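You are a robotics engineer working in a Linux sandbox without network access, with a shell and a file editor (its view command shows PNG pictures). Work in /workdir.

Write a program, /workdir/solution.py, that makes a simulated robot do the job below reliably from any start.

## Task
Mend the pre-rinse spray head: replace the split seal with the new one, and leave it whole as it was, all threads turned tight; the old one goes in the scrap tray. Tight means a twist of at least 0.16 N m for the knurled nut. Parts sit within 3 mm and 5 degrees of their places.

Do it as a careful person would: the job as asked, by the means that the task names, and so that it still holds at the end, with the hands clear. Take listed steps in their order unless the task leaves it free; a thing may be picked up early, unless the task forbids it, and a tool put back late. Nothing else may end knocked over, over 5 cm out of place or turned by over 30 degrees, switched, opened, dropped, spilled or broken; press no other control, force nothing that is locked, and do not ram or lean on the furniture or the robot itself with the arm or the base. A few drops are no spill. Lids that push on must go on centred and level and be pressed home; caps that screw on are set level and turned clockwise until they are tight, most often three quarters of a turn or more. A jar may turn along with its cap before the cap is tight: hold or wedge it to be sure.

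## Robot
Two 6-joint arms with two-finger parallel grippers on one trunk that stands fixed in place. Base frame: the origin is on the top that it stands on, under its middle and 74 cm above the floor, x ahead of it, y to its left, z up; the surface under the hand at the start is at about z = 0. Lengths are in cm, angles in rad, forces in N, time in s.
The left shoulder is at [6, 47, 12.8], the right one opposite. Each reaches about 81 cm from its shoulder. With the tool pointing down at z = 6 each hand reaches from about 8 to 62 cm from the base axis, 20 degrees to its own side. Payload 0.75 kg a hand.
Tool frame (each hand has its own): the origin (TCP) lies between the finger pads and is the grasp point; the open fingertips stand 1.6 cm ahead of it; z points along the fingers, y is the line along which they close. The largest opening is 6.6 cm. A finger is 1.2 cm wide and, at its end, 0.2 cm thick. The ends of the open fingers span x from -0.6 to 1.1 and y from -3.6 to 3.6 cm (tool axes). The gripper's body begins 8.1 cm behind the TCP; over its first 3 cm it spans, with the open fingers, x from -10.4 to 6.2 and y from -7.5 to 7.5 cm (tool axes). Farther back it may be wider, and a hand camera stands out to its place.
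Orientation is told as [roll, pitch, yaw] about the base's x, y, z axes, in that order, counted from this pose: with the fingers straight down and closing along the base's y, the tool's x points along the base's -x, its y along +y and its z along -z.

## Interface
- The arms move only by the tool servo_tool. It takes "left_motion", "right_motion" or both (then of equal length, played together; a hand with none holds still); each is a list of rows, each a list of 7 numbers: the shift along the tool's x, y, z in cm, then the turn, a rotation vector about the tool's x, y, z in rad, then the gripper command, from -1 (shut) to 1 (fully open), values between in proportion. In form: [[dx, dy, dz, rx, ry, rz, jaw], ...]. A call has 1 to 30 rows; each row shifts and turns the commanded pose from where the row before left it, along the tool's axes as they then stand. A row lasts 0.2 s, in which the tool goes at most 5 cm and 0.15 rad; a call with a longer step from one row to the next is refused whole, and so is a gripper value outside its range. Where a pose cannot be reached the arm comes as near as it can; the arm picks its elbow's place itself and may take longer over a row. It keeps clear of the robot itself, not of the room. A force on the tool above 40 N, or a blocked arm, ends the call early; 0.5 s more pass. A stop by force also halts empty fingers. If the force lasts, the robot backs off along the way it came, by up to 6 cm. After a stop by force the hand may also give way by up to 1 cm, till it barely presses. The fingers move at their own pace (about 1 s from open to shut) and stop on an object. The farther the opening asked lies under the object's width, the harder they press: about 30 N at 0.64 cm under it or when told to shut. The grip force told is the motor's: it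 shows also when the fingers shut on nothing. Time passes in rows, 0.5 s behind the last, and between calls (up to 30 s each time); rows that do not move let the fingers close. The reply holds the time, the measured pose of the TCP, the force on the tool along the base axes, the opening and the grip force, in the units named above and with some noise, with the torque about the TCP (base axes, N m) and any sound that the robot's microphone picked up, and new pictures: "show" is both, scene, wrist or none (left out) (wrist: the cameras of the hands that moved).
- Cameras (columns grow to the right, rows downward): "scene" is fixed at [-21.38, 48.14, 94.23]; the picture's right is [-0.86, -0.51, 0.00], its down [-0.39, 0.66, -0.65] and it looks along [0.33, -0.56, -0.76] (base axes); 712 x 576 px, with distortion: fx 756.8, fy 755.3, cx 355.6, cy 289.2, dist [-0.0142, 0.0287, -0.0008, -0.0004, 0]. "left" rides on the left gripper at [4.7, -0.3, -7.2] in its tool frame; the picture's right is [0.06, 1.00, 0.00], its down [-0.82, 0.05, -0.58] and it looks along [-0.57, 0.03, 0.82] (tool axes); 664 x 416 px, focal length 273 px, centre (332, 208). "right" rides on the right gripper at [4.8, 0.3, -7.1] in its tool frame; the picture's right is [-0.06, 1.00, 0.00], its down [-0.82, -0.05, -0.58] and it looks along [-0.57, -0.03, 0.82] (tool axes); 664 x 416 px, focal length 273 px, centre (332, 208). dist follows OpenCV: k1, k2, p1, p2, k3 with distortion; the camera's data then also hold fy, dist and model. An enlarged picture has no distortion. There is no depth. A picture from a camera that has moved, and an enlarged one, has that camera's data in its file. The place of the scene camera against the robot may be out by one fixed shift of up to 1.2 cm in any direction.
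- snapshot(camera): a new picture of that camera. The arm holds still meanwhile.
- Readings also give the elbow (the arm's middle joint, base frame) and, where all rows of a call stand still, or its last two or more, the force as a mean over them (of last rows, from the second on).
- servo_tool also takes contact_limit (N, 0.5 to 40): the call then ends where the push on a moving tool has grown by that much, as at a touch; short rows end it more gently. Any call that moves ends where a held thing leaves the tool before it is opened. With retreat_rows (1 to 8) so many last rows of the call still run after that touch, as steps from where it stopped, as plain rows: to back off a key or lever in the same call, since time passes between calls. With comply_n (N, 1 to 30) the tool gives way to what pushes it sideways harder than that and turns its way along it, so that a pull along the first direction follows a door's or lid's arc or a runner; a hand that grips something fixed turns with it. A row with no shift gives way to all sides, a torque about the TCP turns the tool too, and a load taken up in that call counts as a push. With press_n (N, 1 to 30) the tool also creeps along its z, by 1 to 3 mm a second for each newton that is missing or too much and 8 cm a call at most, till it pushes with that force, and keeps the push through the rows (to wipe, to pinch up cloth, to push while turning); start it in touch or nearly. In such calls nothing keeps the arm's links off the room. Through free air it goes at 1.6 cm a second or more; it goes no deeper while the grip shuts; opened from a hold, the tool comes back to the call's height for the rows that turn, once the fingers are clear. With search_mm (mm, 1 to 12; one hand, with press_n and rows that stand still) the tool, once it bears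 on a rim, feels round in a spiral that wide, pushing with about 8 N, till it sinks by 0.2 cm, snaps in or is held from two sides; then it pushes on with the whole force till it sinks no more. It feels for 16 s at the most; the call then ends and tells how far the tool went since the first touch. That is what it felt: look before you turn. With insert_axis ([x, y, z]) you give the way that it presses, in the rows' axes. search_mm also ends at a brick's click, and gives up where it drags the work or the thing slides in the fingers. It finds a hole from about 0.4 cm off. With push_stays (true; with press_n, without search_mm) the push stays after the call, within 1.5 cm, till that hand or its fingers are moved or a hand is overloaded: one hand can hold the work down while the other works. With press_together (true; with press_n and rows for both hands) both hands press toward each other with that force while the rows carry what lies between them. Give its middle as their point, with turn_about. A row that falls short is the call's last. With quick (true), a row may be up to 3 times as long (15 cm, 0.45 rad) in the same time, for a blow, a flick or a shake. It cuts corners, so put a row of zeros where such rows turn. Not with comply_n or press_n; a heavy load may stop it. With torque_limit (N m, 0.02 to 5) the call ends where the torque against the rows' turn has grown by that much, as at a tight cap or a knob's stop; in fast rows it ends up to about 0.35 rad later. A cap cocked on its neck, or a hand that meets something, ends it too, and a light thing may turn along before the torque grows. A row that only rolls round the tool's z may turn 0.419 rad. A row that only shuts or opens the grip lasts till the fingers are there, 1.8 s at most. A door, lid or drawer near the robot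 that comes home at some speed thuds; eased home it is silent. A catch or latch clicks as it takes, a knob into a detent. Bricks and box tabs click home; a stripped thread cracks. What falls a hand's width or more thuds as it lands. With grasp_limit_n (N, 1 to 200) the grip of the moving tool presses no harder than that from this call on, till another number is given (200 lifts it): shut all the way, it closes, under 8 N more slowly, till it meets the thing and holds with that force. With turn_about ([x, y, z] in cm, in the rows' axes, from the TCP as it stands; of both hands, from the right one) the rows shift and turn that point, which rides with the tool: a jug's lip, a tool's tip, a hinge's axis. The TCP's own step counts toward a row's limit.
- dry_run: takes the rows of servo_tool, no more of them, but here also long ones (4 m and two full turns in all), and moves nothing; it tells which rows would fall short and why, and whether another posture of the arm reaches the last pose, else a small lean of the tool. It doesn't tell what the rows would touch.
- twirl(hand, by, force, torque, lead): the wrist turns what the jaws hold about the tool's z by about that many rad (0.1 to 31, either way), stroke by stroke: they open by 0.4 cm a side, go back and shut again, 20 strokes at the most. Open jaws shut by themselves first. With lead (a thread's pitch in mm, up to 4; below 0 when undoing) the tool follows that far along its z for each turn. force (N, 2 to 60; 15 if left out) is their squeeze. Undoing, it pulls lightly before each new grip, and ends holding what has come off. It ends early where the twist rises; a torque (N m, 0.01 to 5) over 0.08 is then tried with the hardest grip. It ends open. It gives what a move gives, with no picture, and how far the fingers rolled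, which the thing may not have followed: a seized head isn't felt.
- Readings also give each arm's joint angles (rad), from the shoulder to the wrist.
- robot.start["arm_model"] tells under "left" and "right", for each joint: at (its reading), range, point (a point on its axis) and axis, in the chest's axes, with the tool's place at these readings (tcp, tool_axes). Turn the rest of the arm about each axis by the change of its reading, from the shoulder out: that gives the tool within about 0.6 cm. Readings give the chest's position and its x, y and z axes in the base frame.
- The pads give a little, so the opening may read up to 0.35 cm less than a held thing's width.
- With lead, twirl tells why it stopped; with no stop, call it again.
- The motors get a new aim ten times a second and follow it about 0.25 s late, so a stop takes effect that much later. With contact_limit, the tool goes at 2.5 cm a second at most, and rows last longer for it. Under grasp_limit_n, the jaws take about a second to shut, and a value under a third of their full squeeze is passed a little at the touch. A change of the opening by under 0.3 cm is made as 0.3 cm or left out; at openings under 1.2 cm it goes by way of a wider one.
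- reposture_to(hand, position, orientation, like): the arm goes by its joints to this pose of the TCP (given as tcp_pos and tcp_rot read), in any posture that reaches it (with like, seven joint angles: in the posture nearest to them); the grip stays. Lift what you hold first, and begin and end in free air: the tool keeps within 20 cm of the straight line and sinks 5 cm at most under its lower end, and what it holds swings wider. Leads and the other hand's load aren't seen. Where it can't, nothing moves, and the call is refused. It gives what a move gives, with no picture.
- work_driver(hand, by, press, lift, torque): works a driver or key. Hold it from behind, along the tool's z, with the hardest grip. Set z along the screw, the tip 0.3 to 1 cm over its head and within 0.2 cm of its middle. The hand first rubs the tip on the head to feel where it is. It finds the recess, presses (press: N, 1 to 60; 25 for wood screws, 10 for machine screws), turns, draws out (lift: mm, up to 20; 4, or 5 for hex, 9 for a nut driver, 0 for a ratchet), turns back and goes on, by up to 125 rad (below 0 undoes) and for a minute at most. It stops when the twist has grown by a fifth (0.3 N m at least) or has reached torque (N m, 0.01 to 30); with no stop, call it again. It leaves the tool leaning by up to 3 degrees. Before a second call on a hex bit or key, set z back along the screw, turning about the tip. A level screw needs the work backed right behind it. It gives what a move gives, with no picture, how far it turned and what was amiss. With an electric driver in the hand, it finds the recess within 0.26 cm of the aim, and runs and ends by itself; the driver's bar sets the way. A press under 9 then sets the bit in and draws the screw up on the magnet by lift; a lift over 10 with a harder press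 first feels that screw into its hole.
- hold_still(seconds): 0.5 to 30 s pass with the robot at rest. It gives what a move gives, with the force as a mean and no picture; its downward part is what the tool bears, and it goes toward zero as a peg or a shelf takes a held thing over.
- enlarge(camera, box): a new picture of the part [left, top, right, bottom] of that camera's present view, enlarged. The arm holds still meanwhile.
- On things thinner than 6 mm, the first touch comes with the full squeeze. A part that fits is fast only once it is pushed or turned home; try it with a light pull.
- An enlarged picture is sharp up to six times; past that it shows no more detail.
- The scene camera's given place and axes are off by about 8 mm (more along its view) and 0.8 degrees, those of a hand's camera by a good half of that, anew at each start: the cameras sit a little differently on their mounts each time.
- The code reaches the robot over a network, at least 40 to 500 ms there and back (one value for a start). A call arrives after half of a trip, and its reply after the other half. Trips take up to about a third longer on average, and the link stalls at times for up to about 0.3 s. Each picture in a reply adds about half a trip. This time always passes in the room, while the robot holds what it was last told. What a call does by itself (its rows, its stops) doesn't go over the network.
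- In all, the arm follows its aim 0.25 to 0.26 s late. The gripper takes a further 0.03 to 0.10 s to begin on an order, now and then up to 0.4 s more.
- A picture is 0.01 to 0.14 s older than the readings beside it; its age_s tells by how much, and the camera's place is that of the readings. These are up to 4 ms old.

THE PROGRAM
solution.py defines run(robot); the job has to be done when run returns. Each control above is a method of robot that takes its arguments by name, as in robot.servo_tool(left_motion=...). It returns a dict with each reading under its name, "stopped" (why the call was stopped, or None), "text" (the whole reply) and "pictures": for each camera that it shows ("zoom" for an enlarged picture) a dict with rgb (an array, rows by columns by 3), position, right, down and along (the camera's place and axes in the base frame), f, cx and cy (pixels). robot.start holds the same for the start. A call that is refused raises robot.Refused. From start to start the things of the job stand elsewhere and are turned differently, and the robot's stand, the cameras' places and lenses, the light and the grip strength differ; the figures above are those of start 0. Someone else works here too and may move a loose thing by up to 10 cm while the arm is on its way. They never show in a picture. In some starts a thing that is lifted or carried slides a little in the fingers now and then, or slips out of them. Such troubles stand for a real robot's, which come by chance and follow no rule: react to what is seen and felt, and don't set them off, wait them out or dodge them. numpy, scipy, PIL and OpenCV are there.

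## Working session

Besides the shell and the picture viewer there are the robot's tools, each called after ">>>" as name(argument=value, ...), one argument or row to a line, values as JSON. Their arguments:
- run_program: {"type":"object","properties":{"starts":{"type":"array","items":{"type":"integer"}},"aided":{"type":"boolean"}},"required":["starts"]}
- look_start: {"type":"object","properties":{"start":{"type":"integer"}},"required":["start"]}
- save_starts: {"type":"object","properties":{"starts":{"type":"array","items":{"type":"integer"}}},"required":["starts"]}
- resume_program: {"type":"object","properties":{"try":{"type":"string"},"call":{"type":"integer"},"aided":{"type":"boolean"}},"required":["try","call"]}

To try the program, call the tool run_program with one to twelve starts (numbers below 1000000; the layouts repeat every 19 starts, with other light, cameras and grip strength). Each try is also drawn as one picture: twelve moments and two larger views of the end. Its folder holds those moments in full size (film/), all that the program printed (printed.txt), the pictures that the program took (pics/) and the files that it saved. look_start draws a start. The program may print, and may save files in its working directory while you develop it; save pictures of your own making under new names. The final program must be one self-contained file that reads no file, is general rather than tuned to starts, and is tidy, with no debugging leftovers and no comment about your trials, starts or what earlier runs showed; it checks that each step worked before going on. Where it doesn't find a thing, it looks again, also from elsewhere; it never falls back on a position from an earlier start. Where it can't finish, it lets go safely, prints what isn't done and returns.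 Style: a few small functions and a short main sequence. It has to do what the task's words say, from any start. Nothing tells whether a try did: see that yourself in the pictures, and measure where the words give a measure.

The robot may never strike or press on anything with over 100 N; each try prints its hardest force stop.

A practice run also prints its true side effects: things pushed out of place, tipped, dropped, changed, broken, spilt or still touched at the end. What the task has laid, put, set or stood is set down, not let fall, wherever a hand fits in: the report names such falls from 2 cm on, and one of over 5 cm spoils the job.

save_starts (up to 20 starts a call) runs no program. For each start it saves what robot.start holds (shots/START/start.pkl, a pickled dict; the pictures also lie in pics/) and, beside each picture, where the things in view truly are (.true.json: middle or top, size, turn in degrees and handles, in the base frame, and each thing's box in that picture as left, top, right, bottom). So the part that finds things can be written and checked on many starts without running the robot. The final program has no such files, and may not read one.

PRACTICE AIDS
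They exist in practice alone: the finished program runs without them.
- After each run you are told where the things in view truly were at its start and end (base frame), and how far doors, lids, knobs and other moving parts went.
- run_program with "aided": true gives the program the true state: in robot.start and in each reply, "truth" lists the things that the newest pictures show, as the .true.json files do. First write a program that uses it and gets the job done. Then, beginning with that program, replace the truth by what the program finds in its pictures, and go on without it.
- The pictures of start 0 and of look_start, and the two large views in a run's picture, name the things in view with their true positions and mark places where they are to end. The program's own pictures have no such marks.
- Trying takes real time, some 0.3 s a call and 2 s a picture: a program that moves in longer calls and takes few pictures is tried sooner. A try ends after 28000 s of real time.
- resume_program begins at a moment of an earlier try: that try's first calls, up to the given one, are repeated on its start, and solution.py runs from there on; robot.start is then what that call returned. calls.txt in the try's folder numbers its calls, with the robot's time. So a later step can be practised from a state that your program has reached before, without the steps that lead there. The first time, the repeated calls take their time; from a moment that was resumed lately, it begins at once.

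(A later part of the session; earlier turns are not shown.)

```bash
cd /workdir && cat src/c_arm.py
```

```text
# ---------------------------------------------------------------- arms
class Arm:
    """One arm. Its true pose follows from the reading and from joint offsets that are measured in pictures."""

    def __init__(self, robot, side, sounds):
        self.robot, self.side, self.sounds = robot, side, sounds
        self.model = robot.start["arm_model"][side]
        self.shoulder = np.add(robot.start["chest position"], self.model["point"][1])
        self.rest = hover(self.shoulder + (22, 0, 0), 28)
        self.offsets, self.slack = np.zeros(9), np.zeros(6)
        self.jaw, self.load, self.held = 1.0, None, None
        self.note(robot.start)
        self.aim = self.read
        self.mount = inv(self.read) @ Picture(robot.start["pictures"][side]).pose

    @property
    def pose(self):
        return shifted(self.read, self.slope @ self.offsets)

    def note(self, reply):
        """Take the readings of a reply."""
        self.reply, self.width = reply, reply[self.side + "_grip_width"]
        axes = Rotation.from_euler("xyz", reply[self.side + "_tcp_rot"]).as_matrix() @ DOWN
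        self.read = frame(reply[self.side + "_tcp_pos"], axes)
        self.slope = np.c_[self.jacobian(), np.eye(6, 3)]
        self.sounds += re.findall("snap|pop", str(reply.get("heard")))

    def stretch(self, pose):
        return norm(apply(pose, (0, 0, -FOREHAND)) - self.shoulder)

    def toward(self, pose):
        """The pose, drawn in toward the shoulder as far as it is out of reach."""
        inward = (self.shoulder - pose[:3, 3]) * (1, 1, 0)
        while self.stretch(pose) > REACH:
            pose = shifted(pose, inward / 200)
        return pose

    def reaches(self, pose, spare=0.0):
        """Whether the elbow and the three joints of the wrist all stay well within their ranges."""
        x, y, z = apply(pose, (0, 0, -FOREHAND)) - self.shoulder
        stretch = norm([x, y, z])
        if stretch > REACH - spare or np.hypot(x, y) < 16:
            return False
        pitch = np.pi / 2 - np.arctan2(z, np.hypot(x, y)) + np.arccos(stretch / (2 * LIMB))
        wrist = turn([0, -pitch, 0]) @ turn(-UP * np.arctan2(y, x)) @ pose[:3, :3]
        bend, roll = np.arccos(wrist[2, 2]), np.arctan2(wrist[2, 1], -wrist[2, 0])
        return 0.3 < bend < 2.05 and wrist[0, 2] > 0 and abs(roll) < 2.8

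    def lifts(self, pose):
        """Whether it reaches a pose, and the same pose at the height for travel."""
        return self.reaches(pose) and self.reaches(shifted(pose, UP * (TRAVEL - pose[2, 3])))

    def jacobian(self):
        link, joints = np.eye(4), []
        for axis, point, rest, angle in zip(self.model["axis"], self.model["point"], self.model["at"],
                                            self.reply[self.side + "_joint angles"]):
            if any(axis):
                joints.append((link[:3, :3] @ axis, apply(link, point)))
                link = link @ frame(point, turn(np.multiply(axis, angle - rest))) @ frame(np.negative(point))
        tcp = apply(link, self.model["tcp"])
        return np.array([np.r_[np.cross(axis, tcp - point), axis] for axis, point in joints]).T

    def servo(self, rows, **options):
        """Play rows, and keep track of what the fingers hold."""
        self.note(self.robot.servo_tool(**{self.side + "_motion": np.array(rows, float).tolist()}, **options))
        stopped = self.reply["stopped"]
        if stopped or norm(gap(self.aim, self.read)[3:]) > 0.12:    # the command stays where the move ended
            self.aim = self.read
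        if stopped and self.load:
            self.note(self.robot.hold_still(seconds=1))
        if self.load:
            self.load.pose = self.pose @ self.held
            if self.width < self.load.least:
                lost, self.load = self.load, None
                lost.fallen, lost.pose = True, lost.pose if lost.pose[2, 3] > 5 else level(lost.middle(), 0)
                raise Retry(f"the {lost.name} slipped out of the fingers")
        if stopped and not options.keys() & {"torque_limit", "press_n"} and "left the tool" not in stopped:
            raise Retry(stopped)

    def send(self, step=(0, 0, 0, 0, 0, 0), pace=3.0, **options):
        """Shift and turn the commanded pose by a step given in base axes."""
        step, before, rows = np.array(step, float), self.read, []
        count = int(np.ceil(max(norm(step[:3]) / pace, norm(step[3:]) / 0.12, 1e-6)))
        for row in range(count):
            axes = self.aim[:3, :3].T
            rows.append([*(axes @ step[:3] / count), *(axes @ step[3:] / count), self.jaw])
            self.aim = shifted(self.aim, step / count)
            if len(rows) == 30 or row == count - 1:
                self.servo(rows, **options)
                rows = []
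        asked, moved = np.linalg.solve(self.slope[:, :6], np.c_[step, gap(before, self.read)]).T
        self.slack = np.clip(self.slack + asked - moved, -SLACK, SLACK)
        self.slack = np.where((np.abs(moved) > 0.003) & (asked * moved > 0), np.sign(moved) * SLACK, self.slack)

    def move(self, target, wrist=True, **options):
        """One move toward a true pose, with the dead band of each joint taken up."""
        jacobian, wanted = self.slope[:, :6], gap(self.pose, target)
        joints = np.linalg.solve(jacobian, wanted)
        if not wrist:
            joints = np.r_[np.linalg.solve(jacobian[:3, :3], wanted[:3]), 0, 0, 0]
        effect = np.abs(joints) * norm(jacobian[:3], axis=0)
        take_up = (np.sign(joints) * SLACK - self.slack) * np.clip(effect / [0.03, 0.1, 0.03, 1, 1, 1] - 1, 0, 1)
        self.send((wanted if wrist else jacobian @ joints) + jacobian @ take_up, **options)

    def settle(self, target, within=0.06, height=0.2, lean=0.02, tries=10):
        """Trim the pose till it is on the target; the sticky wrist joints are left out of the last trims."""
        for _ in range(tries):
            miss = np.abs(gap(self.pose, target))
            if norm(miss[:2]) < within and miss[2] < height and miss[3:].max() < lean:
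                return
            self.move(target, wrist=miss[3:].max() > lean or miss[:3].max() > 0.8)

    def rise(self, height=TRAVEL):
        if self.jaw == -1 and not self.load:    # the fingers may have shut on something fixed
            self.open_to(self.width + 1.6)
        try:
            if self.pose[2, 3] < height - 0.7:
                self.move(shifted(self.pose, UP * (height - self.pose[2, 3])), pace=2)
        except Retry:    # what holds the hand down is let go
            self.open_to(self.width + 1.6)
            raise

    def travel(self, target):
        """Go up, across and down to a pose."""
        miss = gap(self.pose, target)
        if norm(miss[:2]) > 1.5 or norm(miss[3:]) > 0.2:
            self.rise()
            if norm(miss[3:]) > 2:    # the shorter way round may lead past the wrist's stop
                self.move(hover(self.pose[:3, 3], self.pose[2, 3]))
            self.move(shifted(target, UP * max(TRAVEL - target[2, 3], 0)))
        self.settle(target, 0.4, 0.5, 0.04, 3)

    def park(self):
        if not self.load:
            self.open_to(6.6)
        self.rise(20)
        self.travel(self.rest)

    def creep(self, target, beyond=0.0, step=0.25):
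        """Step down or up to the target, or that far beyond it, unless something holds the hand; tells if it did."""
        if apart(self.pose, target) > 1:
            raise Retry("the hand can't get to its place")
        way, lag, moving = np.sign(target[2, 3] - self.pose[2, 3]), 0.0, False
        while (left := way * (target[2, 3] - self.pose[2, 3]) + beyond) > 0.08:
            asked, before = min(step, max(left, 0.15)), self.pose[2, 3]
            self.move(shifted(target, UP * (before + way * asked - target[2, 3])), wrist=False)
            moved = way * (self.pose[2, 3] - before)
            moving |= moved > 0.1
            lag = 0.0 if moved > 0.5 * asked else lag + asked - moved
            push = self.reply[self.side + "_force"][2]
            if lag > (2.4 * step if moving and self.load else 1.7) or (push < -22 if way > 0 else push > 14):
                self.send([0, 0, -way * max(lag, 0.6), 0, 0, 0])
                return True
        return False

    def press(self, force, **options):
        self.servo([[0, 0, 0, 0, 0, 0, self.jaw]] * 8, press_n=force, **options)
        self.aim = self.read

    def roll(self, angle, pace=0.3, **options):
        """Turn the tool about its own axis, clockwise from above if positive; tells how far it got."""
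        count, before = int(np.ceil(abs(angle) / pace)), self.read
        self.aim = self.aim @ frame(axes=turn(UP * angle))
        self.servo([[0, 0, 0, 0, 0, angle / count, self.jaw]] * count, **options)
        return gap(before, self.read)[3:] @ before[:3, 2]

    def twist(self):
        """The torque with which the tool turns something clockwise."""
        return -self.read[:3, 2] @ self.reply[self.side + "_wrist_torque"]

    def open_to(self, width):
        self.load = None
        jaw = float(np.clip(width / 3.3 - 1, -1, 1))
        if jaw != self.jaw:
            self.jaw = jaw
            self.servo([[0, 0, 0, 0, 0, 0, jaw]] * 2)

    def shut_on(self, part, least):
        self.open_to(0)
        if not least < (width := self.width) < 2 * part.radius + 0.1:
            self.open_to(part.opening)
            raise Retry(f"the fingers shut to {width:.1f} cm, not on the {part.name}")

    def look(self, fingers=False):
        """A picture of the hand's camera at its true pose, by default without the fingers and what they hold."""
        self.send(show="wrist")
        picture = Picture(self.reply["pictures"][self.side])
        picture.pose = self.pose @ self.mount
        for side in () if fingers else (-1, 1):
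            finger = finger_points(self.width) * (1, side, 1)
            picture.blank(apply(self.pose, finger[finger[:, 2] > -5]))
        if self.load:
            self.measure_load(picture)
        return picture

    def calibrate(self):
        """Find how the camera sits on the hand from the fingers in its picture."""
        picture = self.look(fingers=True)
        picture.pose = self.mount
        tool, match = picture.fit(lambda eye: finger_outline(self.width), np.eye(4), (0.5, 0.5, 0.004, 0.008), WIDE)
        if match > 0.7:
            self.mount = inv(tool) @ self.mount
        return match > 0.7

    def correct(self, change):
        """Take it that the tool truly stands at change @ pose, and share the difference out among the joints."""
        miss = gap(self.read, change @ self.pose) - self.slope @ self.offsets
        self.offsets = self.offsets + PLAY * (np.linalg.pinv(self.slope * PLAY) @ miss)

    def take(self, part, fitted):
        """Shut the fingers, which square the part up between them. Rubber keeps its shape while it is fitted."""
        self.shut_on(part, 2 * part.radius - 0.5 if fitted else part.least)
        middle = apply(inv(self.pose), part.middle()) * (1, 0, 1)
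        axes = turn([0, -slant(inv(self.pose) @ part.pose), 0]) @ DOWN
        self.held = frame(middle, axes) @ frame(-UP * part.waist * part.height)
        self.load, part.moved, part.fallen, part.misses, part.tries = part, True, False, [], []

    def laying_at(self, place, yaw):
        """The tool's pose that has the held part lie on a place, as upright as the hand's lean allows."""
        tool = hover(place, 0, yaw, np.clip(slant(self.held), -LEAN, LEAN))
        return self.load.resting(tool @ self.held, place) @ inv(self.held)

    def carrying_to(self, place):
        """The tool's pose that has the held part at a level place, with the hand facing the same way."""
        return place @ level((0, 0), 0, heading(frame(axes=DOWN) @ self.held)) @ inv(self.held)

    def measure_load(self, picture):
        """See how the part sits in the fingers, and leave it out of the picture."""
        self.load.squash = min(self.width / (2 * self.load.radius) + 0.015, 1) if self.load.soft else 1
        seen = picture.find(self.load, self.pose @ self.held, 0.8, 0.3, 0.08) if abs(slant(self.held)) < LEAN else None
        if seen is not None:
            self.held = inv(self.pose) @ seen
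        picture.blank(apply(self.pose @ self.held, self.load.hull()), 4)
        self.load.squash = 1
```

```bash
cd /workdir && cat src/d_bench.py
```

```text
# ---------------------------------------------------------------- the work
class Bench:
    """What is known of the things on the bench, and the steps of the job."""

    def __init__(self, robot):
        self.robot, self.head, self.tray = robot, Head(), Tray()
        self.sounds = []    # the bumper ring pops as it comes off and snaps as it goes home
        self.arms = [Arm(robot, side, self.sounds) for side in ("left", "right")]
        self.parts = self.nut, self.ring, self.face, self.old, self.new = (
            #    name, colour, radius, bore, height, seat, entry, grip height
            Nut("knurled nut", "brass", 1.27, 0.47, 2.1, 8.9, STUD_TOP, 0.6),
            Bumper("bumper ring", "blue", 2.88, 1.94, 3.36, 6.07, 8.9, 1.45),
            Face("spray face", "dark", 2.33, 0.53, 1.0, 7.9, STUD_TOP, 0.4),
            Seal("split seal", "umber", 1.8, 1.21, 0.9, 7.0, 7.8, 0.4),
            Seal("new seal", "red", 1.8, 1.21, 0.9, 7.0, 7.8, 0.33))
        self.fixed = [(np.eye(4), 0, 0, 4.6, 6), (np.eye(4), 0, 0, 3.5, 99)]    # the robot's trunk and shoulders
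        self.fixed += [(level(arm.shoulder, 0), 0, 0, 11, 99) for arm in self.arms]
        self.overview = None    # picture of the scene camera
        self.taken = []         # blocks on places that turned out not to be free

    # ------------------------------------------------------------ finding things
    def survey(self):
        """Find the spray head, the tray and the new seal."""
        for arm in self.arms:
            arm.park()
            if not any(arm.calibrate() or arm.move(shifted(arm.pose, (-3, 0, -2))) for _ in range(3)):
                print(f"The {arm.side} camera's place is taken as given.")
        self.overview = Picture(self.robot.snapshot(camera="scene")["pictures"]["scene"])
        self.search(self.head, lambda view: view.find_head(self.head, self.ring, MIDDLE, 26))
        for arm in sorted(self.arms, key=lambda each: -each.stretch(hover(self.head.pose[:3, 3]))):
            for height in (20, TRAVEL):
                self.over_head(self.use(arm), height)
        for part in (self.nut, self.ring, self.face, self.old):
            part.pose = self.head.pose @ frame(UP * part.seat)
        for thing in (self.tray, self.new):
            self.search(thing, lambda view: self.spot(view, thing, MIDDLE, 34))

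    def spot(self, picture, thing, place, half):
        """Find a loose thing near a place, in any way that it can lie. Against other things it may lie tilted."""
        def possible(pose):
            refuted = sum(apart(pose, miss) < 2 for miss in thing.misses) > 2
            return not refuted and (place[2] > 5 or not crowding(pose[None, :3, 3], solid, 0.4))

        def spread(pose):
            if thing is not self.tray and crowding(level(pose[:3, 3], 0)[None, :3, 3], around, thing.radius):
                return 0.6, 0.25
            return (0.3, 0.015) if pose[2, 2] > 0.9 else (0.05, 0.03)

        loose = [block for part in self.loose(thing) for block in part.blocks()] * (thing is not self.tray)
        solid = self.fixed + self.head.blocks()[1:] + loose
        around = solid + self.head.blocks()[:1] + (self.tray.blocks()[1:] if self.tray.pose is not None else [])
        guesses = picture.guesses(thing, frame(place), half, thing.rests)
        if guesses and thing is self.tray and thing.pose is not None:    # from close by, only part of it shows
            guesses.insert(0, (guesses[0][0], thing.pose))
        return picture.choose(thing, [each for each in guesses if possible(each[1])], spread)

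    def search(self, thing, finder):
        """Look for a thing: in the overview if it is new to us, and then through the hands' cameras."""
        def view_from(lookout):
            arm = self.use(self.nearest(lookout))
            arm.travel(arm.toward(lookout))
            return arm.look()

        last = level(MIDDLE, 0) if thing.pose is None else thing.pose
        lookouts = [hover((x, y), 22, yaw) for x in (16, 27) for y in (-24, -8, 8, 24) for yaw in (-1.2, 0, 1.2)]
        lookouts.sort(key=lambda pose: apart(pose @ frame((-5, 0, 0)), last))
        for lookout in [None] * (thing.pose is None) + lookouts:
            pose = finder(self.overview if lookout is None else view_from(lookout))
            if pose is not None and self.nearest(pose).stretch(hover(pose[:3, 3])) < REACH + 5:
                thing.pose = pose
                return
        if thing.misses:
            thing.misses = []
            raise Retry(f"the {thing.name} may be at a place that was ruled out")
        raise GiveUp(f"the {thing.name} is nowhere to be seen")

    def register(self, arm):
        """Measure the hand's true pose against the vice; gives the picture."""
        picture, head = arm.look(), self.head
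        seen, match = picture.fit(head.outline, head.pose, (0.5, 0.5, 0.02, 0.04))
        if match < 0.75:
            guesses = [head.pose] + [pose for _, pose in picture.guesses(head, head.pose, 7)[:2]]
            fits = [picture.fit(head.outline, guess, (2, 2, 0.06, 0.06), WIDE) for guess in guesses]
            seen, match = max([(seen, match)] + fits, key=lambda each: each[1])
        if match < 0.5:
            raise Retry("the vice isn't plain to see")
        arm.correct(head.pose @ inv(seen))
        picture.pose = arm.pose @ arm.mount
        return picture

    def over_head(self, arm, height=TRAVEL):
        """Look down on the head; from higher up the hand leans, to have the vice well inside the picture."""
        arm.travel(arm.toward(self.head.pose @ hover((PAD, 0), height, lean=0.05 * max(height - TRAVEL, 0))))
        return self.register(arm)

    def at_head(self, opening):
        """Bring the nearer hand close over the head."""
        arm = self.use(self.nearest(self.head.pose))
        arm.rise()
        arm.open_to(opening)
        self.over_head(arm)
        self.over_head(arm, 14)
        return arm

    def sight(self, arm, thing, half):
        """Measure a loose thing near its last place; tells if it is there."""
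        seen = self.spot(arm.look(), thing, thing.foot() * (1, 1, thing.foot()[2] > 0.4), half)
        if seen is None:
            thing.misses, thing.tries = thing.misses + [thing.pose], thing.tries + [(thing.pose, arm.pose)]
        else:
            thing.pose = seen
        return seen is not None

    def follow(self, arm, thing):
        """Measure a thing on the bench; if it has gone, search for it."""
        if not self.sight(arm, thing, 13):
            self.search(thing, lambda view: self.spot(view, thing, thing.foot() * (1, 1, 0), 22))
            raise Retry(f"the {thing.name} wasn't where it was last seen")

    def see_fitted(self, picture, part):
        """Measure a part on the head; tells if it is there. The split seal doesn't show there and is felt for."""
        seat = self.head.pose @ frame(UP * (part.seat + part.play / 2))
        seen = seat if part is self.old else picture.find(part, seat, 0.4, 0.3, 0.03)
        if seen is None:
            seen = self.spot(picture, part, self.head.pose[:3, 3] + UP * 9.2, 2.5)
        if seen is not None:
            part.pose = seen
        return seen is not None

    def find(self, arm, part):
        """Go and look at a part where it was last, or where it will have fallen; if it isn't there, search."""
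        arm.rise()
        arm.open_to(part.opening)
        if part.pose[2, 3] > 5 and apart(part.pose, self.head.pose) < 9:
            self.over_head(arm)
            heights = (14, 17) if part is self.face else (14, 17, 21)    # from afar, the bare head looks like the face
            if any(self.see_fitted(self.over_head(arm, height), part) for height in heights):
                return
        if part.foot()[2] > 1.5:
            part.pose = level(part.middle(), 0)
        arm.travel(backed(part.grasp(*self.best_grasp(arm, part)), TRAVEL))
        self.follow(arm, part)
        if self.where(part) is self.tray:
            self.follow(arm, self.tray)

    # ------------------------------------------------------------ planning
    def nearest(self, pose):
        return min(self.arms, key=lambda arm: norm(pose[:3, 3] - arm.shoulder))

    def use(self, arm):
        """Clear the bench for one arm."""
        for other in self.arms:
            if other is not arm and apart(other.pose, other.rest) > 3:
                other.park()
        return arm

    def best_arm(self, part, goal):
        """The arm that reaches the part, and if can be its goal too, with the least stretch."""
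        def cost(arm):
            here, there = (arm.stretch(hover(thing.pose[:3, 3])) for thing in (part, goal or part))
            return max(here - REACH, 0), max(here, there)
        return min(self.arms, key=cost)

    def loose(self, without):
        return [part for part in self.parts if part is not without and part.pose is not None and part.pose[2, 3] < 5]

    def blocks(self, without):
        things = [self.head, self.tray] + self.loose(without)
        return self.fixed + [block for thing in things for block in thing.blocks()]

    def fitted(self, part):
        return apart(part.pose, self.head.pose) < 1 and part.pose[2, 3] > 5 and tilt_of(part.pose) < 0.5

    def where(self, part):
        """The head or the tray if the part is in its place there, None if it lies on the bench, else the part."""
        x, y, _ = np.abs(apply(inv(self.tray.pose), part.middle()))
        if part.pose[2, 3] < 5:
            return self.tray if x < 6 and y < 4.5 else None
        miss = gap(self.head.pose @ frame(UP * part.seat), part.pose)
        seated = norm(miss[:2]) < 0.27 and miss[2] < 0.3 + part.play and tilt_of(part.pose) < 0.08
        return self.head if seated else part

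    def best_grasp(self, arm, part):
        """The grasp that keeps the hand, its fingertips and its view clear and does most to right a tumbled part."""
        if self.fitted(part):
            return heading(self.head.pose), 0.0, 0.0
        yaws = (heading(part.pose) + np.arange(12) * np.pi / 12 + np.pi / 2) % np.pi - np.pi / 2
        choices = np.array(list(product(yaws, np.linspace(-LEAN, LEAN, 9), (0, -0.6, 0.6, -1.1, 1.1))))
        poses = np.array([part.grasp(*choice) for choice in choices])
        lean, across = np.abs([(slant(held), held[1, 2]) for held in inv(poses) @ part.pose]).T
        cost = 1.2 * lean + 3 * np.maximum(lean - LEAN, 0) + 8 * across + np.abs(choices) @ (0.15, 0, 3)
        view = np.vstack([np.linspace((PAD, 0, 0), arm.mount[:3, 3] - UP * back, 16) for back in (0, TRAVEL)])
        tips = patch(0.7, -0.2, 0.8, -part.opening / 2 - 0.1, part.opening / 2 + 0.1, 0.4)
        for weight, shape, margin in ((1, hand_points(part.opening), 1.5), (0.3, view, 1.5), (3, tips, 0.3)):
            cost += weight * crowding(np.array([apply(pose, shape) for pose in poses]), self.blocks(part), margin)
        for place, tool in part.tries:
            cost += [(apart(place, part.pose) < 2) * max(1 - norm(gap(pose, tool)[3:]), 0) for pose in poses]
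        cost += [100 * (not arm.lifts(pose)) for pose in poses]
        return choices[cost.argmin()]

    def free_place(self, arm, arms):
        """A bare place near the head that these arms reach, and a yaw with room for the hand now and later."""
        lean, choices = np.clip(slant(arm.held), -LEAN, LEAN), []
        leans = (lean, -lean * (abs(slant(arm.held)) > 1.5 * LEAN))
        places = square(self.head.pose[:3, 3], 27, 1.5).reshape(-1, 3)
        places = places[[place[0] > 3 and all(each.reaches(hover(place), 2) for each in arms) for place in places]]
        way = places - self.head.pose[:3, 3]
        cost = 0.05 * (norm(way, axis=1) + np.abs(places[:, 0] - MIDDLE[0]) + 4 * np.maximum(way[:, 0] - 8, 0))
        cost -= 1.5 * self.overview.bare(places[:, None] + square((3, 0, 0), 6, 2).reshape(-1, 3), MIDDLE).mean(axis=1)
        for yaw in (0, -0.7, 0.7, -1.4, 1.4) if abs(lean) > ASKEW else (0,):
            tools = [hover((0, 0), 1 + TIP, yaw, each) @ frame((-PAD, 0, 0)) for each in leans]
            shape = np.vstack([apply(tool, hand_points(6.6)) for tool in tools] + [arm.load.hull(), UP])
            missed = np.array([sum(not arm.lifts(shifted(tool, place)) for tool in tools) for place in places])
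            total = cost + crowding(places[:, None] + shape, self.blocks(arm.load) + self.taken, 2.5) + 30 * missed
            choices.append((total.min(), places[total.argmin()], yaw))
        return min(choices, key=lambda each: each[0])[1:]

    # ------------------------------------------------------------ moving parts
    def bring(self, part, goal=None):
        """Put a part on the head, in the tray or, with no goal, on the bench, and see that it is there."""
        for _ in range(10):
            arm = self.use(next((arm for arm in self.arms if arm.load), self.best_arm(part, goal)))
            if not arm.load:
                self.find(arm, part)
                if self.where(part) is goal and (goal or not part.fallen):    # what fell on the bench is laid down anew
                    return
                if self.best_arm(part, goal) is not arm:
                    continue
                self.pick(arm, part)
            if goal is None or not arm.reaches(hover(goal.pose[:3, 3])):
                self.lay_down(arm, part, self.arms if goal else [arm])
            elif goal is self.tray:
                self.put_in_tray(arm, part)
            elif abs(slant(arm.held)) > ASKEW:
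                self.lay_down(arm, part, [arm])
            else:
                self.fit_on(arm, part)
        raise GiveUp(f"the {part.name} won't stay in its place")

    def approach(self, arm, part, fitted):
        """Come down close over a part, measuring on the way; gives the tool's pose for the grasp."""
        choice = self.best_grasp(arm, part)
        part.tries.append((part.pose, part.grasp(*choice)))
        if self.where(part) is self.head:
            part.pose = self.head.pose @ frame(UP * (part.pose[2, 3] if part.play else part.seat))
        clear = UP * (part.top() + TIP + 0.6 - part.grasp(*choice)[2, 3])
        for above in (clear,) if fitted else (clear + UP * 3, clear):
            arm.travel(shifted(part.grasp(*choice), above))
            arm.settle(shifted(part.grasp(*choice), above), 0.15, 0.3)
            if fitted:
                self.register(arm)
            elif not self.sight(arm, part, 2):
                raise Retry(f"the {part.name} is no longer under the hand")
        arm.settle(shifted(part.grasp(*choice), clear), height=0.3)
        return part.grasp(*choice)

    def pick(self, arm, part):
        fitted = self.fitted(part)
        grasp = self.approach(arm, part, fitted)
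        if arm.creep(grasp, step=0.35):
            arm.move(shifted(arm.pose, UP * 0.2), wrist=False)
        elif arm.pose[2, 3] < grasp[2, 3] - 0.1:
            arm.move(grasp, wrist=False)
        try:
            arm.take(part, fitted)
        except Retry:
            part.misses.append(part.pose)
            if part is self.old and part.moved:    # it isn't on the head after all
                part.pose = level(part.middle(), 0)
            raise
        self.lift(arm, part, fitted)

    def lift(self, arm, part, fitted):
        """Take a gripped part up from the bench, or draw it off the stud."""
        if not fitted:
            arm.move(arm.pose @ frame(-UP * 2.5), pace=1.2)
            arm.rise()
        elif arm.creep(shifted(arm.pose, UP * (STUD_TOP + 0.8 - part.pose[2, 3])), step=0.6):
            arm.open_to(part.opening)
            if part is self.nut:
                self.unscrew(4)
            raise Retry(f"the {part.name} is stuck on the stud")

    def set_down(self, arm, part, place, yaw=0.0):
        """Lower the part till it rests on a place, and let go."""
        target = arm.laying_at(place, yaw)
        arm.travel(shifted(target, UP * 3))
        arm.settle(shifted(target, UP * 1.2), 0.3, 0.3, 0.03)
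        arm.creep(target, beyond=0.15)
        self.release(arm, part)

    def release(self, arm, part):
        """Ease off, so that no fingertip drags as it opens, let go and draw the fingers clear."""
        around = arm.pose
        arm.move(shifted(around, UP * 0.12), wrist=False)
        arm.open_to(part.opening)
        arm.move(shifted(around, UP * (part.top() + TIP + 1 - around[2, 3])), wrist=False, pace=1)

    def lay_down(self, arm, part, arms):
        """Lay a part on the bench where these arms reach it, once the hand's camera shows the place bare."""
        place, yaw = self.free_place(arm, arms)
        self.taken.append((level(place, 0), 0, 0, 2, 1))    # not to be chosen again, unless all goes well
        arm.travel(hover(place, yaw=yaw))
        picture, points = arm.look(), square(place, part.radius + 1, 0.5)
        if (picture.bare(points, place) | (picture.read(picture.free, picture.project(points), 0) == 0)).mean() < 0.93:
            raise Retry(f"the place for the {part.name} isn't free")
        self.set_down(arm, part, place, yaw)
        self.taken.pop()

    def carry_low(self, arm, place):
        """Come down as soon as the way to a place is clear, and keep what is held close over the bench."""
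        way = [hover(each, LOW) for each in np.linspace(arm.pose[:3, 3], place, 25)]
        hand = hand_points(arm.width)
        crowded = crowding(np.array([apply(pose, hand) for pose in way[:-1]]), self.blocks(arm.load), 2)
        arm.travel(way[np.flatnonzero(np.r_[1, crowded])[-1]])
        arm.settle(way[-1], 0.4, 0.5, 0.04, 3)

    def put_in_tray(self, arm, part):
        for _ in range(3):
            self.carry_low(arm, self.tray.foot())
            self.follow(arm, self.tray)
        self.set_down(arm, part, self.tray.foot() + UP * (self.tray.floor + 0.4))    # no fingertip may drag the tray

    def fit_on(self, arm, part):
        """Line the part up with the stud, lower it to its seat and let go. Where it catches, feel for the way."""
        def at(height):
            return arm.carrying_to(self.head.pose @ frame(UP * height))

        def lower(start, end, **options):
            arm.look()
            arm.settle(at(start), 0.05, 0.3)
            return arm.creep(at(end), **options)

        def caught():
            return arm.pose[2, 3] - at(part.seat + part.play)[2, 3] > 0.35

        arm.travel(self.head.pose @ hover((PAD, 0)))
        arm.look()
        if abs(slant(arm.held)) > ASKEW:
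            raise Retry(f"the {part.name} sits askew in the fingers")
        arm.settle(at(STUD_TOP + 0.8), 0.15, 0.3)
        if part.entry == STUD_TOP or not lower(STUD_TOP + 0.6, part.entry + 0.8):
            lower(part.entry + 0.6, part.seat + part.play, beyond=0.6)
        for width in (3, 5):
            if caught():
                arm.press(8, search_mm=width)
        if caught():
            arm.move(at(STUD_TOP + 1), wrist=False, pace=0.6)
            raise Retry(f"the {part.name} caught above its seat")
        self.release(arm, part)

    def press_ring(self):
        """Press on the bumper ring's rim with the fingertips till it snaps home."""
        ring = self.ring
        self.bring(ring, self.head)
        arm, rim = self.at_head(ring.radius + ring.bore - 0.3), hover((PAD, 0), ring.seat + ring.height + TIP)
        for above in (1.0, 0.5):
            arm.settle(shifted(self.head.pose @ rim, UP * above), 0.06, 0.15)
        for force in (6, 14, 22, 27, 30):
            if not self.snapped():
                arm.press(force)
        arm.send([0, 0, 5, 0, 0, 0], pace=1)
        if not self.snapped():
            raise Retry("the ring didn't snap home")

    def snapped(self):
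        return self.sounds[-1:] == ["snap"]

    # ------------------------------------------------------------ the nut
    def take_nut(self, arm, yaw):
        """Grip the nut's drum with the hand turned to this yaw; tells how far the nut stands above its seat."""
        nut = self.nut
        arm.open_to(nut.opening)
        arm.roll(heading(inv(self.head.pose) @ arm.pose) - yaw + 1e-6, pace=0.4)
        if not self.see_fitted(self.register(arm), nut):
            raise Retry("the nut isn't to be seen on the stud")
        target = self.head.pose @ hover((0, 0), nut.pose[2, 3] + nut.collar + TIP + 0.2, yaw) @ frame((-0.1, 0, 0))
        arm.settle(target, 0.08, 0.2, 0.04, 6)
        arm.shut_on(nut, nut.least)
        return nut.pose[2, 3] - nut.seat

    def unscrew(self, strokes=16):
        """Turn the nut out of its thread; lifting it shows whether that was enough."""
        arm = self.at_head(self.nut.opening)
        for _ in range(strokes):
            self.take_nut(arm, -STROKE / 2)
            arm.roll(-STROKE)
        arm.open_to(self.nut.opening)
        arm.roll(STROKE / 2)

    def tighten(self):
        """Run the nut down in long strokes till it meets the face, then turn it on till it is tight."""
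        self.bring(self.nut, self.head)
        arm, friction = self.at_head(self.nut.opening), []
        for _ in range(30):
            rise = self.take_nut(arm, STROKE / 2)
            if arm.roll(STROKE, torque_limit=0.12) > STROKE - 0.2 or rise > 0.25:
                friction.append(arm.twist())
            elif self.snug(arm, TWIST + np.clip(np.median(friction or [0.1]), 0.03, 0.2)):
                return arm.open_to(self.nut.opening)
        raise GiveUp("the nut doesn't come tight")

    def snug(self, arm, needed):
        """Turn the nut on in small steps; tells if two readings running showed the twist that is needed."""
        self.take_nut(arm, STROKE / 4)
        twists = [0.0]
        while len(twists) < 25 and min(twists[-2:]) < needed:
            arm.roll(0.06)
            twists.append(arm.twist())
        return min(twists[-2:]) >= needed

    # ------------------------------------------------------------ finishing
    def check(self):
        """See that the split seal still lies in the tray and that the head is whole."""
        self.bring(self.old, self.tray)
        picture = self.register(self.at_head(6.6))
        for part in (self.ring, self.nut):
            if not self.see_fitted(picture, part) or part.pose[2, 3] > part.seat + 0.3:
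                raise Retry(f"the {part.name} doesn't show in its place")
        if not self.snapped():
            self.press_ring()

    def clear(self):
        """Lay down whatever is still held and take the hands away."""
        for arm in self.arms:
            for step in (lambda: arm.load and self.lay_down(arm, arm.load, [arm]), arm.park):
                with suppress(GiveUp, ValueError, self.robot.Refused):
                    persist(step)


def persist(step, *things):
    """Take a step, and begin it afresh where it goes amiss."""
    for _ in range(12):
        try:
            return step(*things)
        except Retry as trouble:
            print(f"Again, since {trouble}.")
    raise GiveUp("the same step went amiss again and again")


def run(robot):
    bench = Bench(robot)
    steps = [("find the things", bench.survey), ("undo the nut", bench.unscrew)]
    steps += [(f"take off the {part.name}", bench.bring, part) for part in (bench.nut, bench.ring, bench.face)]
    steps += [("scrap the split seal", bench.bring, bench.old, bench.tray)]
    steps += [(f"fit the {part.name}", bench.bring, part, bench.head) for part in (bench.new, bench.face)]
    steps += [("fit the bumper ring", bench.press_ring), ("fit and tighten the nut", bench.tighten),
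              ("check the work", bench.check)]
    try:
        while steps:
            persist(*steps[0][1:])
            steps.pop(0)
        print("The spray head is mended.")
    except (GiveUp, ValueError, robot.Refused) as trouble:
        print(f"Stopped, since {trouble}. Not done: {', '.join(step[0] for step in steps)}.")
    bench.clear()
```

```bash
cd /workdir && cat dev/tp dev/inj.py dev/mk; cat dev/f7.py; cat src/z_debug.py; ls runs | tail -15
```

```text
#!/bin/bash
cd /workdir; sed "s/FOLDER/'$1'/;s/CALL/$2/;s/PART/'$3'/;s/GOAL/$4/" dev/t_p.py > /tmp/t.py; dev/mk /tmp/t.py

# ---- practice only: drop the load now and then, to exercise the recovery
_servo=Arm.servo;_inj={}
def _servo2(a,rows,**o):
    if not _inj: _inj.update(rng=np.random.default_rng(int(1000*np.abs(a.robot.start['left_joint angles']).sum()+1e4*np.abs(a.robot.start['left_force']).sum()+100*np.abs(a.robot.start['right_force']).sum())),n=0)
    rows=np.array(rows,float);g=_inj['rng']
    if a.load and not o and _inj['n']<DROPS and len(rows)>=2 and np.abs(rows[:,:3]).sum()>1.5 and g.random()<RATE.get(a.load.name,0.01)*len(rows):
        k=g.integers(0,len(rows));_inj['n']+=1
        rows=np.vstack([rows[:k],[[*rows[k,:6],min((a.width+1.2+1.5*a.load.soft)/3.3-1,1)]]*min(2,len(rows)-k),[[0,0,0,0,0,0,min((a.width+1.2+1.5*a.load.soft)/3.3-1,1)]]*2,[[0,0,0,0,0,0,-1]]*2])
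        print('   INJECT',a.load.name,_T(),a.pose[:3,3])
        a.note(a.robot.servo_tool(**{a.side+'_motion':rows.tolist()}));a.aim=a.read
        rows=[[0,0,0,0,0,0,-1]]*3
    return _servo(a,rows,**o)
Arm.servo=_servo2
DROPS=3;RATE={'knurled nut':0.03,'bumper ring':0.02,'spray face':0.02,'split seal':0.02,'new seal':0.03}
#!/bin/bash
cd /workdir; cat src/a_geometry.py src/b_pictures.py src/c_arm.py src/d_bench.py > solution.py
[ "$1" = final ] || cat src/z_debug.py >> solution.py
[ -n "$1" ] && [ "$1" != final ] && cat "$1" >> solution.py
python3 -c "import ast;ast.parse(open('/workdir/solution.py').read())"; wc -l solution.py
from dev.f1 import *
import sys
# f7 RUN NAME N... : crops with the candidate fits
run,name=sys.argv[1:3];ns=list(map(int,sys.argv[3:]));ims=[];lab=[]
for f in finds(run):
    if name in f['name'] and (not ns or any(abs(f['n']-n)<=1 for n in ns)):
        p=pic(f);t=things[f['name']];t.squash=f['squash'];around,half,rests=f['args'];sp=(f['spread'] or [(0.3,0.015)])[0]
        G=p.guesses(t,around,half,t.rests if rests else None)
        fits=[(s,)+p.fit(t.outline,g,(0.5,*sp,0.2),(5,4,3,2,2)) for s,g in G[:4]]
        print(f['n'],f['name'],'res',f['result'] is not None,sp,[(round(s,2),round(m,2),(q[:3,3]-around[:3,3]).round(1),round(np.degrees(tilt_of(q)))) for s,q,m in fits],f['truth'] and (f['truth'][0]['centre'],f['truth'][0].get('tilt')))
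        best=max(fits,key=lambda e:e[2])[1] if f['result'] is None and fits else f['result'] if f['result'] is not None else around
        c=apply(around if half<5 else best,UP*t.height/2);R=getattr(t,'radius',6)*2
        ims+=[crop(p,c,R,size=300),crop(p,c,R,draw(p,t.outline,best,k=3),size=300)];lab+=[f"{f['n']}",'']
sheet(ims[:24],4,lab)


# ======== debug harness (not part of the final program)
np.set_printoptions(precision=2,suppress=True,linewidth=200)
def _deg(v): return np.r_[v[:3],np.degrees(v[3:])].round(2)
_S={'n':0}
def _truth(arm,part):
    for t in arm.reply.get('truth') or []:
        if t['name']==part.name: return t
def _wrap(cls,name,after):
    f=getattr(cls,name)
    def g(self,*a,**k):
        r=f(self,*a,**k);after(self,r,*a,**k);return r
    setattr(cls,name,g)
def _pre(cls,name,before):
    f=getattr(cls,name)
    def g(self,*a,**k):
        before(self,*a,**k);return f(self,*a,**k)
    setattr(cls,name,g)
def _tr(arm,part):
    t=_truth(arm,part)
    return '' if not t else f" true {t.get('centre')} tilt {t.get('tilt')}"
_fit=Picture.fit
def _fit2(self,*a,**k):
    r=_fit(self,*a,**k);_S['m']=max(r[1],_S['m']) if _S.get('in') else r[1];return r
Picture.fit=_fit2
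_pre(Picture,'choose',lambda *a,**k:_S.update({'m':0,'in':1}))
_wrap(Picture,'choose',lambda *a,**k:_S.update({'in':0}))
def _T(): return f"[{_S['n']} {_S['t']:.0f}s]"
_wrap(Arm,'calibrate',lambda s,r:print(' calib',s.side,round(_S['m'],2),s.mount[:3,3]))
_pre(Bench,'register',lambda *a:_S.update(ms=[]))
_wrap(Picture,'fit',lambda s,r,*a,**k:_S.setdefault('ms',[]).append(r[1]) if getattr(a[0],'__self__',None).__class__ is Head else None)
_wrap(Bench,'register',lambda s,r,a:_S.get('quiet') or print('   reg',round(max(_S['ms']),2),'err',_deg(a.slope@a.offsets),'z',a.pose[2,3].round(1)))
_wrap(Bench,'sight',lambda s,r,a,t,h:print('   sight',t.name,r,round(_S['m'],2),t.foot(),'tilt',np.degrees(tilt_of(t.pose)).round(1),np.degrees(heading(t.pose)).round(),'z',a.pose[2,3].round(1),_tr(a,t)))
_wrap(Bench,'see_fitted',lambda s,r,p,t:_S.get('quiet') or print('   fitted',t.name,r,round(_S['m'],2),_deg(gap(s.head.pose@frame(UP*t.seat),t.pose))))
def _ml(a,r,p):
    print('   held',a.load.name,round(_S['m'],2),a.held[:3,3],np.degrees(a.held[:2,2]),'w',a.width,'bel',apply(a.pose@a.held,UP*a.load.height/2),_tr(a,a.load))
_wrap(Arm,'measure_load',_ml)
_wrap(Arm,'creep',lambda a,r,t,**k:print('   creep',r,_deg(gap(t,a.pose))[:3],'F',a.reply[a.side+'_force']))
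_wrap(Arm,'shut_on',lambda a,r,p,l:_S.get('quiet') or print('   shut',a.width,a.reply[a.side+'_grasp_force']))
_wrap(Bench,'survey',lambda s,r:print('survey',_T(),s.head.pose[:2,3],np.degrees(heading(s.head.pose)).round(1),'tray',s.tray.pose[:2,3],'seal',s.new.pose[:2,3]))
_wrap(Bench,'best_grasp',lambda s,r,a,p:np.abs(r).max()>0.1 and print('   grasp',np.round(r,2)))
_wrap(Bench,'free_place',lambda s,r,p,a:print('   place',*r))
for _n in('pick','lay_down','put_in_tray','fit_on','find'):
    _pre(Bench,_n,lambda s,a,p,*x,_n=_n:print(' ',_n,a.side,p.name,_T()))
_pre(Bench,'take_nut',lambda s,*a:_S.update(quiet=1))
def _tn(s,r,a,y):
    _S['quiet']=0;t=_truth(a,s.nut);print(f'({r:.2f}',end=') ')
_wrap(Bench,'take_nut',_tn)
_wrap(Arm,'twist',lambda a,r:(_S.update(tw=r),print(f'{r:.2f}',end=' ')))
_wrap(Arm,'press',lambda a,r,f,**k:print('   press',f,k,a.pose[:3,3],a.reply[a.side+'_force'],a.reply['stopped']))
_wrap(Bench,'tighten',lambda s,r:print('\n tight',round(_S['tw'],2),_T()))
import builtins as _b, atexit
_log=[]
def print(*a,end='\n'): _log.append(' '.join(map(str,a))+end)
_run=run
def run(robot):
    try: _run(robot)
    finally:
        txt=''.join(_log);open('log.txt','w').write(txt)
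        keep=[l[:80] for l in re.sub('(Again|Stopped), s','\n\\1, s',txt).split('\n') if l.startswith(('The ','Again','Stopped'))]
        _b.print('\n'.join([k for i,k in enumerate(keep) if k not in keep[:i]][-6:]))
import pickle as _pk
class _Proxy:
    def __init__(s,r): s._r=r;s.start=r.start;s.Refused=r.Refused
    def __getattr__(s,k):
        f=getattr(s._r,k)
        def g(**a):
            _S['n']+=1;r=f(**a);_S['t']=r.get('clock',0);_S['truth']=r.get('truth')
            for sd in('left','right'):
                if sd+'_motion' in a:
                    m=np.array(a[sd+'_motion']);_H.append(f"     {_T()} {sd} {len(m)} rows {m[:,:6].sum(0)} jaw {m[-1,6]:.2f} -> {r[sd+'_tcp_pos']} F {r[sd+'_force']} w {r[sd+'_grip_width']} {(r['stopped'] or '')[:70]}")
            if r.get('stopped') and not {'torque_limit','search_mm'}&a.keys(): print('\n'.join(['   STOP']+_H[-5:]))
            snd=[r['heard']] if 'heard' in r else [l for l in r['text'].split('\n') if 'heard' in l.lower()]
            if snd: print('   SOUND',_T(),snd)
            return r
        return g
_states={};_H=[]
def _dump(b,*a):
    _states[_S['n']]=_pk.dumps(dict(poses=[t.pose for t in (b.head,b.tray,*b.parts)],taken=b.taken,
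      arms=[{k:(v.name if k=='load' and v else {x:y for x,y in v.items() if x!='pictures'} if k=='reply' else v) for k,v in vars(m).items() if k!='robot'} for m in b.arms]))
    _S['ov']=vars(b.overview)
for _n in('pick','lay_down','put_in_tray','fit_on','find','unscrew','tighten'): _pre(Bench,_n,_dump)
def restore(robot,folder,n):
    st,ov,start=_pk.load(open(f'/workdir/runs/{folder}/states.pkl','rb'));d=_pk.loads(st[n])
    now=robot.start;robot.start=start;b=Bench(robot);robot.start=now;_S['n']=n
    for t,p in zip((b.head,b.tray,*b.parts),d['poses']):t.pose=p
    b.taken=d.get('taken',[]);b.overview=Picture.__new__(Picture);vars(b.overview).update(ov)
    for m,v in zip(b.arms,d['arms']):
        vars(m).update(v);m.sounds=b.sounds;m.load=next((p for p in b.parts if p.name==v['load']),None)
    return b
_run2=run
def run(robot):
    global _run
    robot=_Proxy(robot);_S['t']=0
    if 'trial' in globals():
        try: trial(robot)
        finally: _b.print(''.join(_log))
        return
    try: _run2(robot)
    finally: _pk.dump((_states,_S.get('ov'),dict(robot.start)),open('states.pkl','wb'))

import zlib as _z
_finds=[];_init=Picture.__init__
def _init2(p,d): _init(p,d);p._raw=list(d['position']);p._truth=_S.get('truth')
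Picture.__init__=_init2
_pre(Picture,'guesses',lambda p,thing,around,half,*a,**k:_S.update(args=(around,half,bool(a))))
def _keep(p,r,thing,guesses,spread):
    _finds.append(dict(n=_S['n'],name=thing.name,raw=getattr(p,'_raw',None),pose=p.pose,free=_z.compress(p.free.tobytes()),args=_S['args'],
        spread=[spread(g) for _,g in guesses[:1]],
        squash=getattr(thing,'squash',1),result=r,truth=[t for t in getattr(p,'_truth',None) or [] if t['name']==thing.name]))
_wrap(Picture,'choose',_keep)
_run3=run
def run(robot):
    try: _run3(robot)
    finally: _pk.dump(_finds,open('finds.pkl','wb'))
068_start1011
069_start1002
070_start1007
071_start1012
071_start1013
071_start1014
071_start1015
071_start1016
071_start1017
071_start1018
071_start1019
071_start1020
071_start1021
071_start1022
071_start1023
```

```bash
cd /workdir && cat dev/f1.py dev/t_p.py; ls dev; for r in 068_start1006 071_start1015 071_start1021 071_start1012; do echo == $r; grep -nE "INJECT|Again|Stopped|sight (bumper|new)" runs/$r/log.txt | cut -c1-170 | tail -14; done
```

```text
from dev.off import *
import pickle,sys,zlib,json,glob,os
things={t.name:t for t in (nut,ring,face,old,new,tray)}
_idx={}
def index(run):
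    if run not in _idx:
        _idx[run]={}
        for j in glob.glob(f'/workdir/runs/{run}/pics/*.json'):
            if 'true' in j: continue
            d=json.load(open(j));_idx[run].setdefault(tuple(np.round(d['position'],2)),[]).append((j,d))
    return _idx[run]
def finds(run):
    L=pickle.load(open(f'/workdir/runs/{run}/finds.pkl','rb'))
    for f in L: f['run']=run
    return L
def pic(f):
    c=index(f['run'])[tuple(np.round(f['raw'],2))]
    j,d=min(c,key=lambda e:abs(int(os.path.basename(e[0]).split('_')[0])-f['n']))
    d=dict(d,rgb=cv2.imread(j[:-4]+'png')[...,::-1]);p=Picture(d);p.raw=d['rgb']
    p.pose=f['pose'];p.free=np.frombuffer(zlib.decompress(f['free']),np.uint8).reshape(p.free.shape).copy();return p
def crop(p,at,half,im=None,size=200):
    im=p.raw[...,::-1] if im is None else im;k=im.shape[1]/p.raw.shape[1]
    u=(p.project(np.array(at,float))+.5)*k-.5;r=half*p.focal[0]/norm(np.array(at)-p.pose[:3,3])*k
    M=np.array([[size/2/r,0,size/2-u[0]*size/2/r],[0,size/2/r,size/2-u[1]*size/2/r]])
    return cv2.warpAffine(np.ascontiguousarray(im),M,(size,size),flags=cv2.INTER_CUBIC)
def sheet(ims,cols,labels=None,out='/workdir/dev/t.png'):
    ims=[i.copy() for i in ims]
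    for i,l in zip(ims,labels or []): cv2.putText(i,l,(2,12),0,0.42,(0,255,255),1,cv2.LINE_AA)
    ims+=[ims[0]*0]*(-len(ims)%cols)
    cv2.imwrite(out,np.vstack([np.hstack(ims[k:k+cols]) for k in range(0,len(ims),cols)]))

def trial(robot):
    b=restore(robot,FOLDER,CALL);p=getattr(b,PART)
    p.fallen=p.moved=True
    if p.pose[2,3]<5: p.pose=level(p.middle(),0)
    try: persist(b.bring,p,GOAL)
    except GiveUp as e: print(e)
    finally: _log[:]=[l[:125]+'\n'*(len(l)>125) for l in _log if not re.search('held|  find| place |STOP|reg |creep|fitted.*False|grasp',l)][:22]
b1.py
b2.py
b3.py
c1.py
core.py
e1.py
e2.py
e3.py
ed.py
edit1.py
f1.py
f10.py
f11.py
f2.py
f3.py
f4.py
f5.py
f6.py
f7.py
f8.py
f9.py
faces.pkl
fit0.py
g1.py
g2.py
geo.py
h1.py
handeye.pkl
inj.py
k1.py
lag.py
lib0.py
m1.py
mk
n1.py
n2.py
n3.py
n4.py
off.py
plot.py
pr
q1.py
q2.py
r1.pkl
r1.py
r2.py
s1.py
s2.py
s3.py
s4.py
sheet.py
sheet0.png
sheet1.png
sheet2.png
sheet3.png
shots.py
sum.py
t.png
t1.png
t_112.py
t_117.py
t_43.py
t_82.py
t_87.py
t_g.py
t_n.py
t_p.py
tg
tile.py
tp
tr
util.py
v1.py
v2.py
x1.py
== 068_start1006
171:   sight bumper ring True 0.77 [30.08 -2.19  0.07] tilt 0.5 -0.0 z 5.6  true [29.7, -1.1, 1.7] tilt 180
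182:Again, since the bumper ring caught above its seat.
191:Again, since the bumper ring caught above its seat.
200:Again, since the bumper ring caught above its seat.
209:Again, since the bumper ring caught above its seat.
218:Again, since the bumper ring caught above its seat.
227:Again, since the bumper ring caught above its seat.
236:Again, since the bumper ring caught above its seat.
245:Again, since the bumper ring caught above its seat.
254:Again, since the bumper ring caught above its seat.
263:Again, since the bumper ring caught above its seat.
272:Again, since the bumper ring caught above its seat.
281:Again, since the bumper ring caught above its seat.
282:Stopped, since the same step went amiss again and again. Not done: fit the bumper ring, fit and tighten the nut, check the work.
== 071_start1015
165:   sight bumper ring True 0.76 [ 15.95 -15.57  -0.03] tilt 0.6 -0.0 z 5.5  true [14.3, -16.0, 1.7] tilt 180
176:Again, since the bumper ring caught above its seat.
185:Again, since the bumper ring caught above its seat.
194:Again, since the bumper ring caught above its seat.
203:Again, since the bumper ring caught above its seat.
212:Again, since the bumper ring caught above its seat.
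221:Again, since the bumper ring caught above its seat.
230:Again, since the bumper ring caught above its seat.
239:Again, since the bumper ring caught above its seat.
248:Again, since the bumper ring caught above its seat.
257:Again, since the bumper ring caught above its seat.
266:Again, since the bumper ring caught above its seat.
275:Again, since the bumper ring caught above its seat.
276:Stopped, since the same step went amiss again and again. Not done: fit the bumper ring, fit and tighten the nut, check the work.
== 071_start1021
149:   sight bumper ring True 0.76 [29.76 16.91  0.04] tilt 0.6 0.0 z 5.6  true [30.1, 15.6, 1.7] tilt 180
160:Again, since the bumper ring caught above its seat.
169:Again, since the bumper ring caught above its seat.
178:Again, since the bumper ring caught above its seat.
187:Again, since the bumper ring caught above its seat.
196:Again, since the bumper ring caught above its seat.
205:Again, since the bumper ring caught above its seat.
214:Again, since the bumper ring caught above its seat.
223:Again, since the bumper ring caught above its seat.
232:Again, since the bumper ring caught above its seat.
241:Again, since the bumper ring caught above its seat.
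250:Again, since the bumper ring caught above its seat.
259:Again, since the bumper ring caught above its seat.
260:Stopped, since the same step went amiss again and again. Not done: fit the bumper ring, fit and tighten the nut, check the work.
== 071_start1012
139:   sight new seal False 0.16 [ 13.01 -28.62   0.09] tilt 36.9 6.0 z 15.9  true [12.6, -30.0, 1.7] tilt 90
140:Again, since the new seal wasn't where it was last seen.
143:   sight new seal False 0.0 [ 10.49 -30.07  -0.05] tilt 0.3 0.0 z 15.8  true [12.6, -30.0, 1.7] tilt 90
144:Again, since the new seal wasn't where it was last seen.
147:   sight new seal False 0.14 [ 10.5  -30.04  -0.01] tilt 0.1 0.0 z 15.9  true [12.6, -30.0, 1.7] tilt 90
148:Again, since the new seal may be at a place that was ruled out.
151:   sight new seal False 0.17 [ 10.5  -30.04  -0.01] tilt 0.1 0.0 z 15.9  true [12.6, -30.0, 1.7] tilt 90
152:Again, since the new seal wasn't where it was last seen.
155:   sight new seal False 0.31 [ 10.47 -30.04  -0.02] tilt 0.1 0.0 z 16.2  true [12.6, -30.0, 1.7] tilt 90
156:Again, since the new seal wasn't where it was last seen.
159:   sight new seal True 0.66 [ 19.89 -18.91  -0.96] tilt 24.2 3.0 z 15.7  true [12.6, -30.0, 1.7] tilt 90
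162:   sight new seal False 0.09 [ 19.89 -18.91  -0.96] tilt 24.2 3.0 z 6.4  true [12.6, -30.0, 1.7] tilt 90
163:Again, since the new seal is no longer under the hand.
164:Stopped, since the same step went amiss again and again. Not done: fit the new seal, fit the spray face, fit the bumper ring, fit and tighten the nut, check the work.
```

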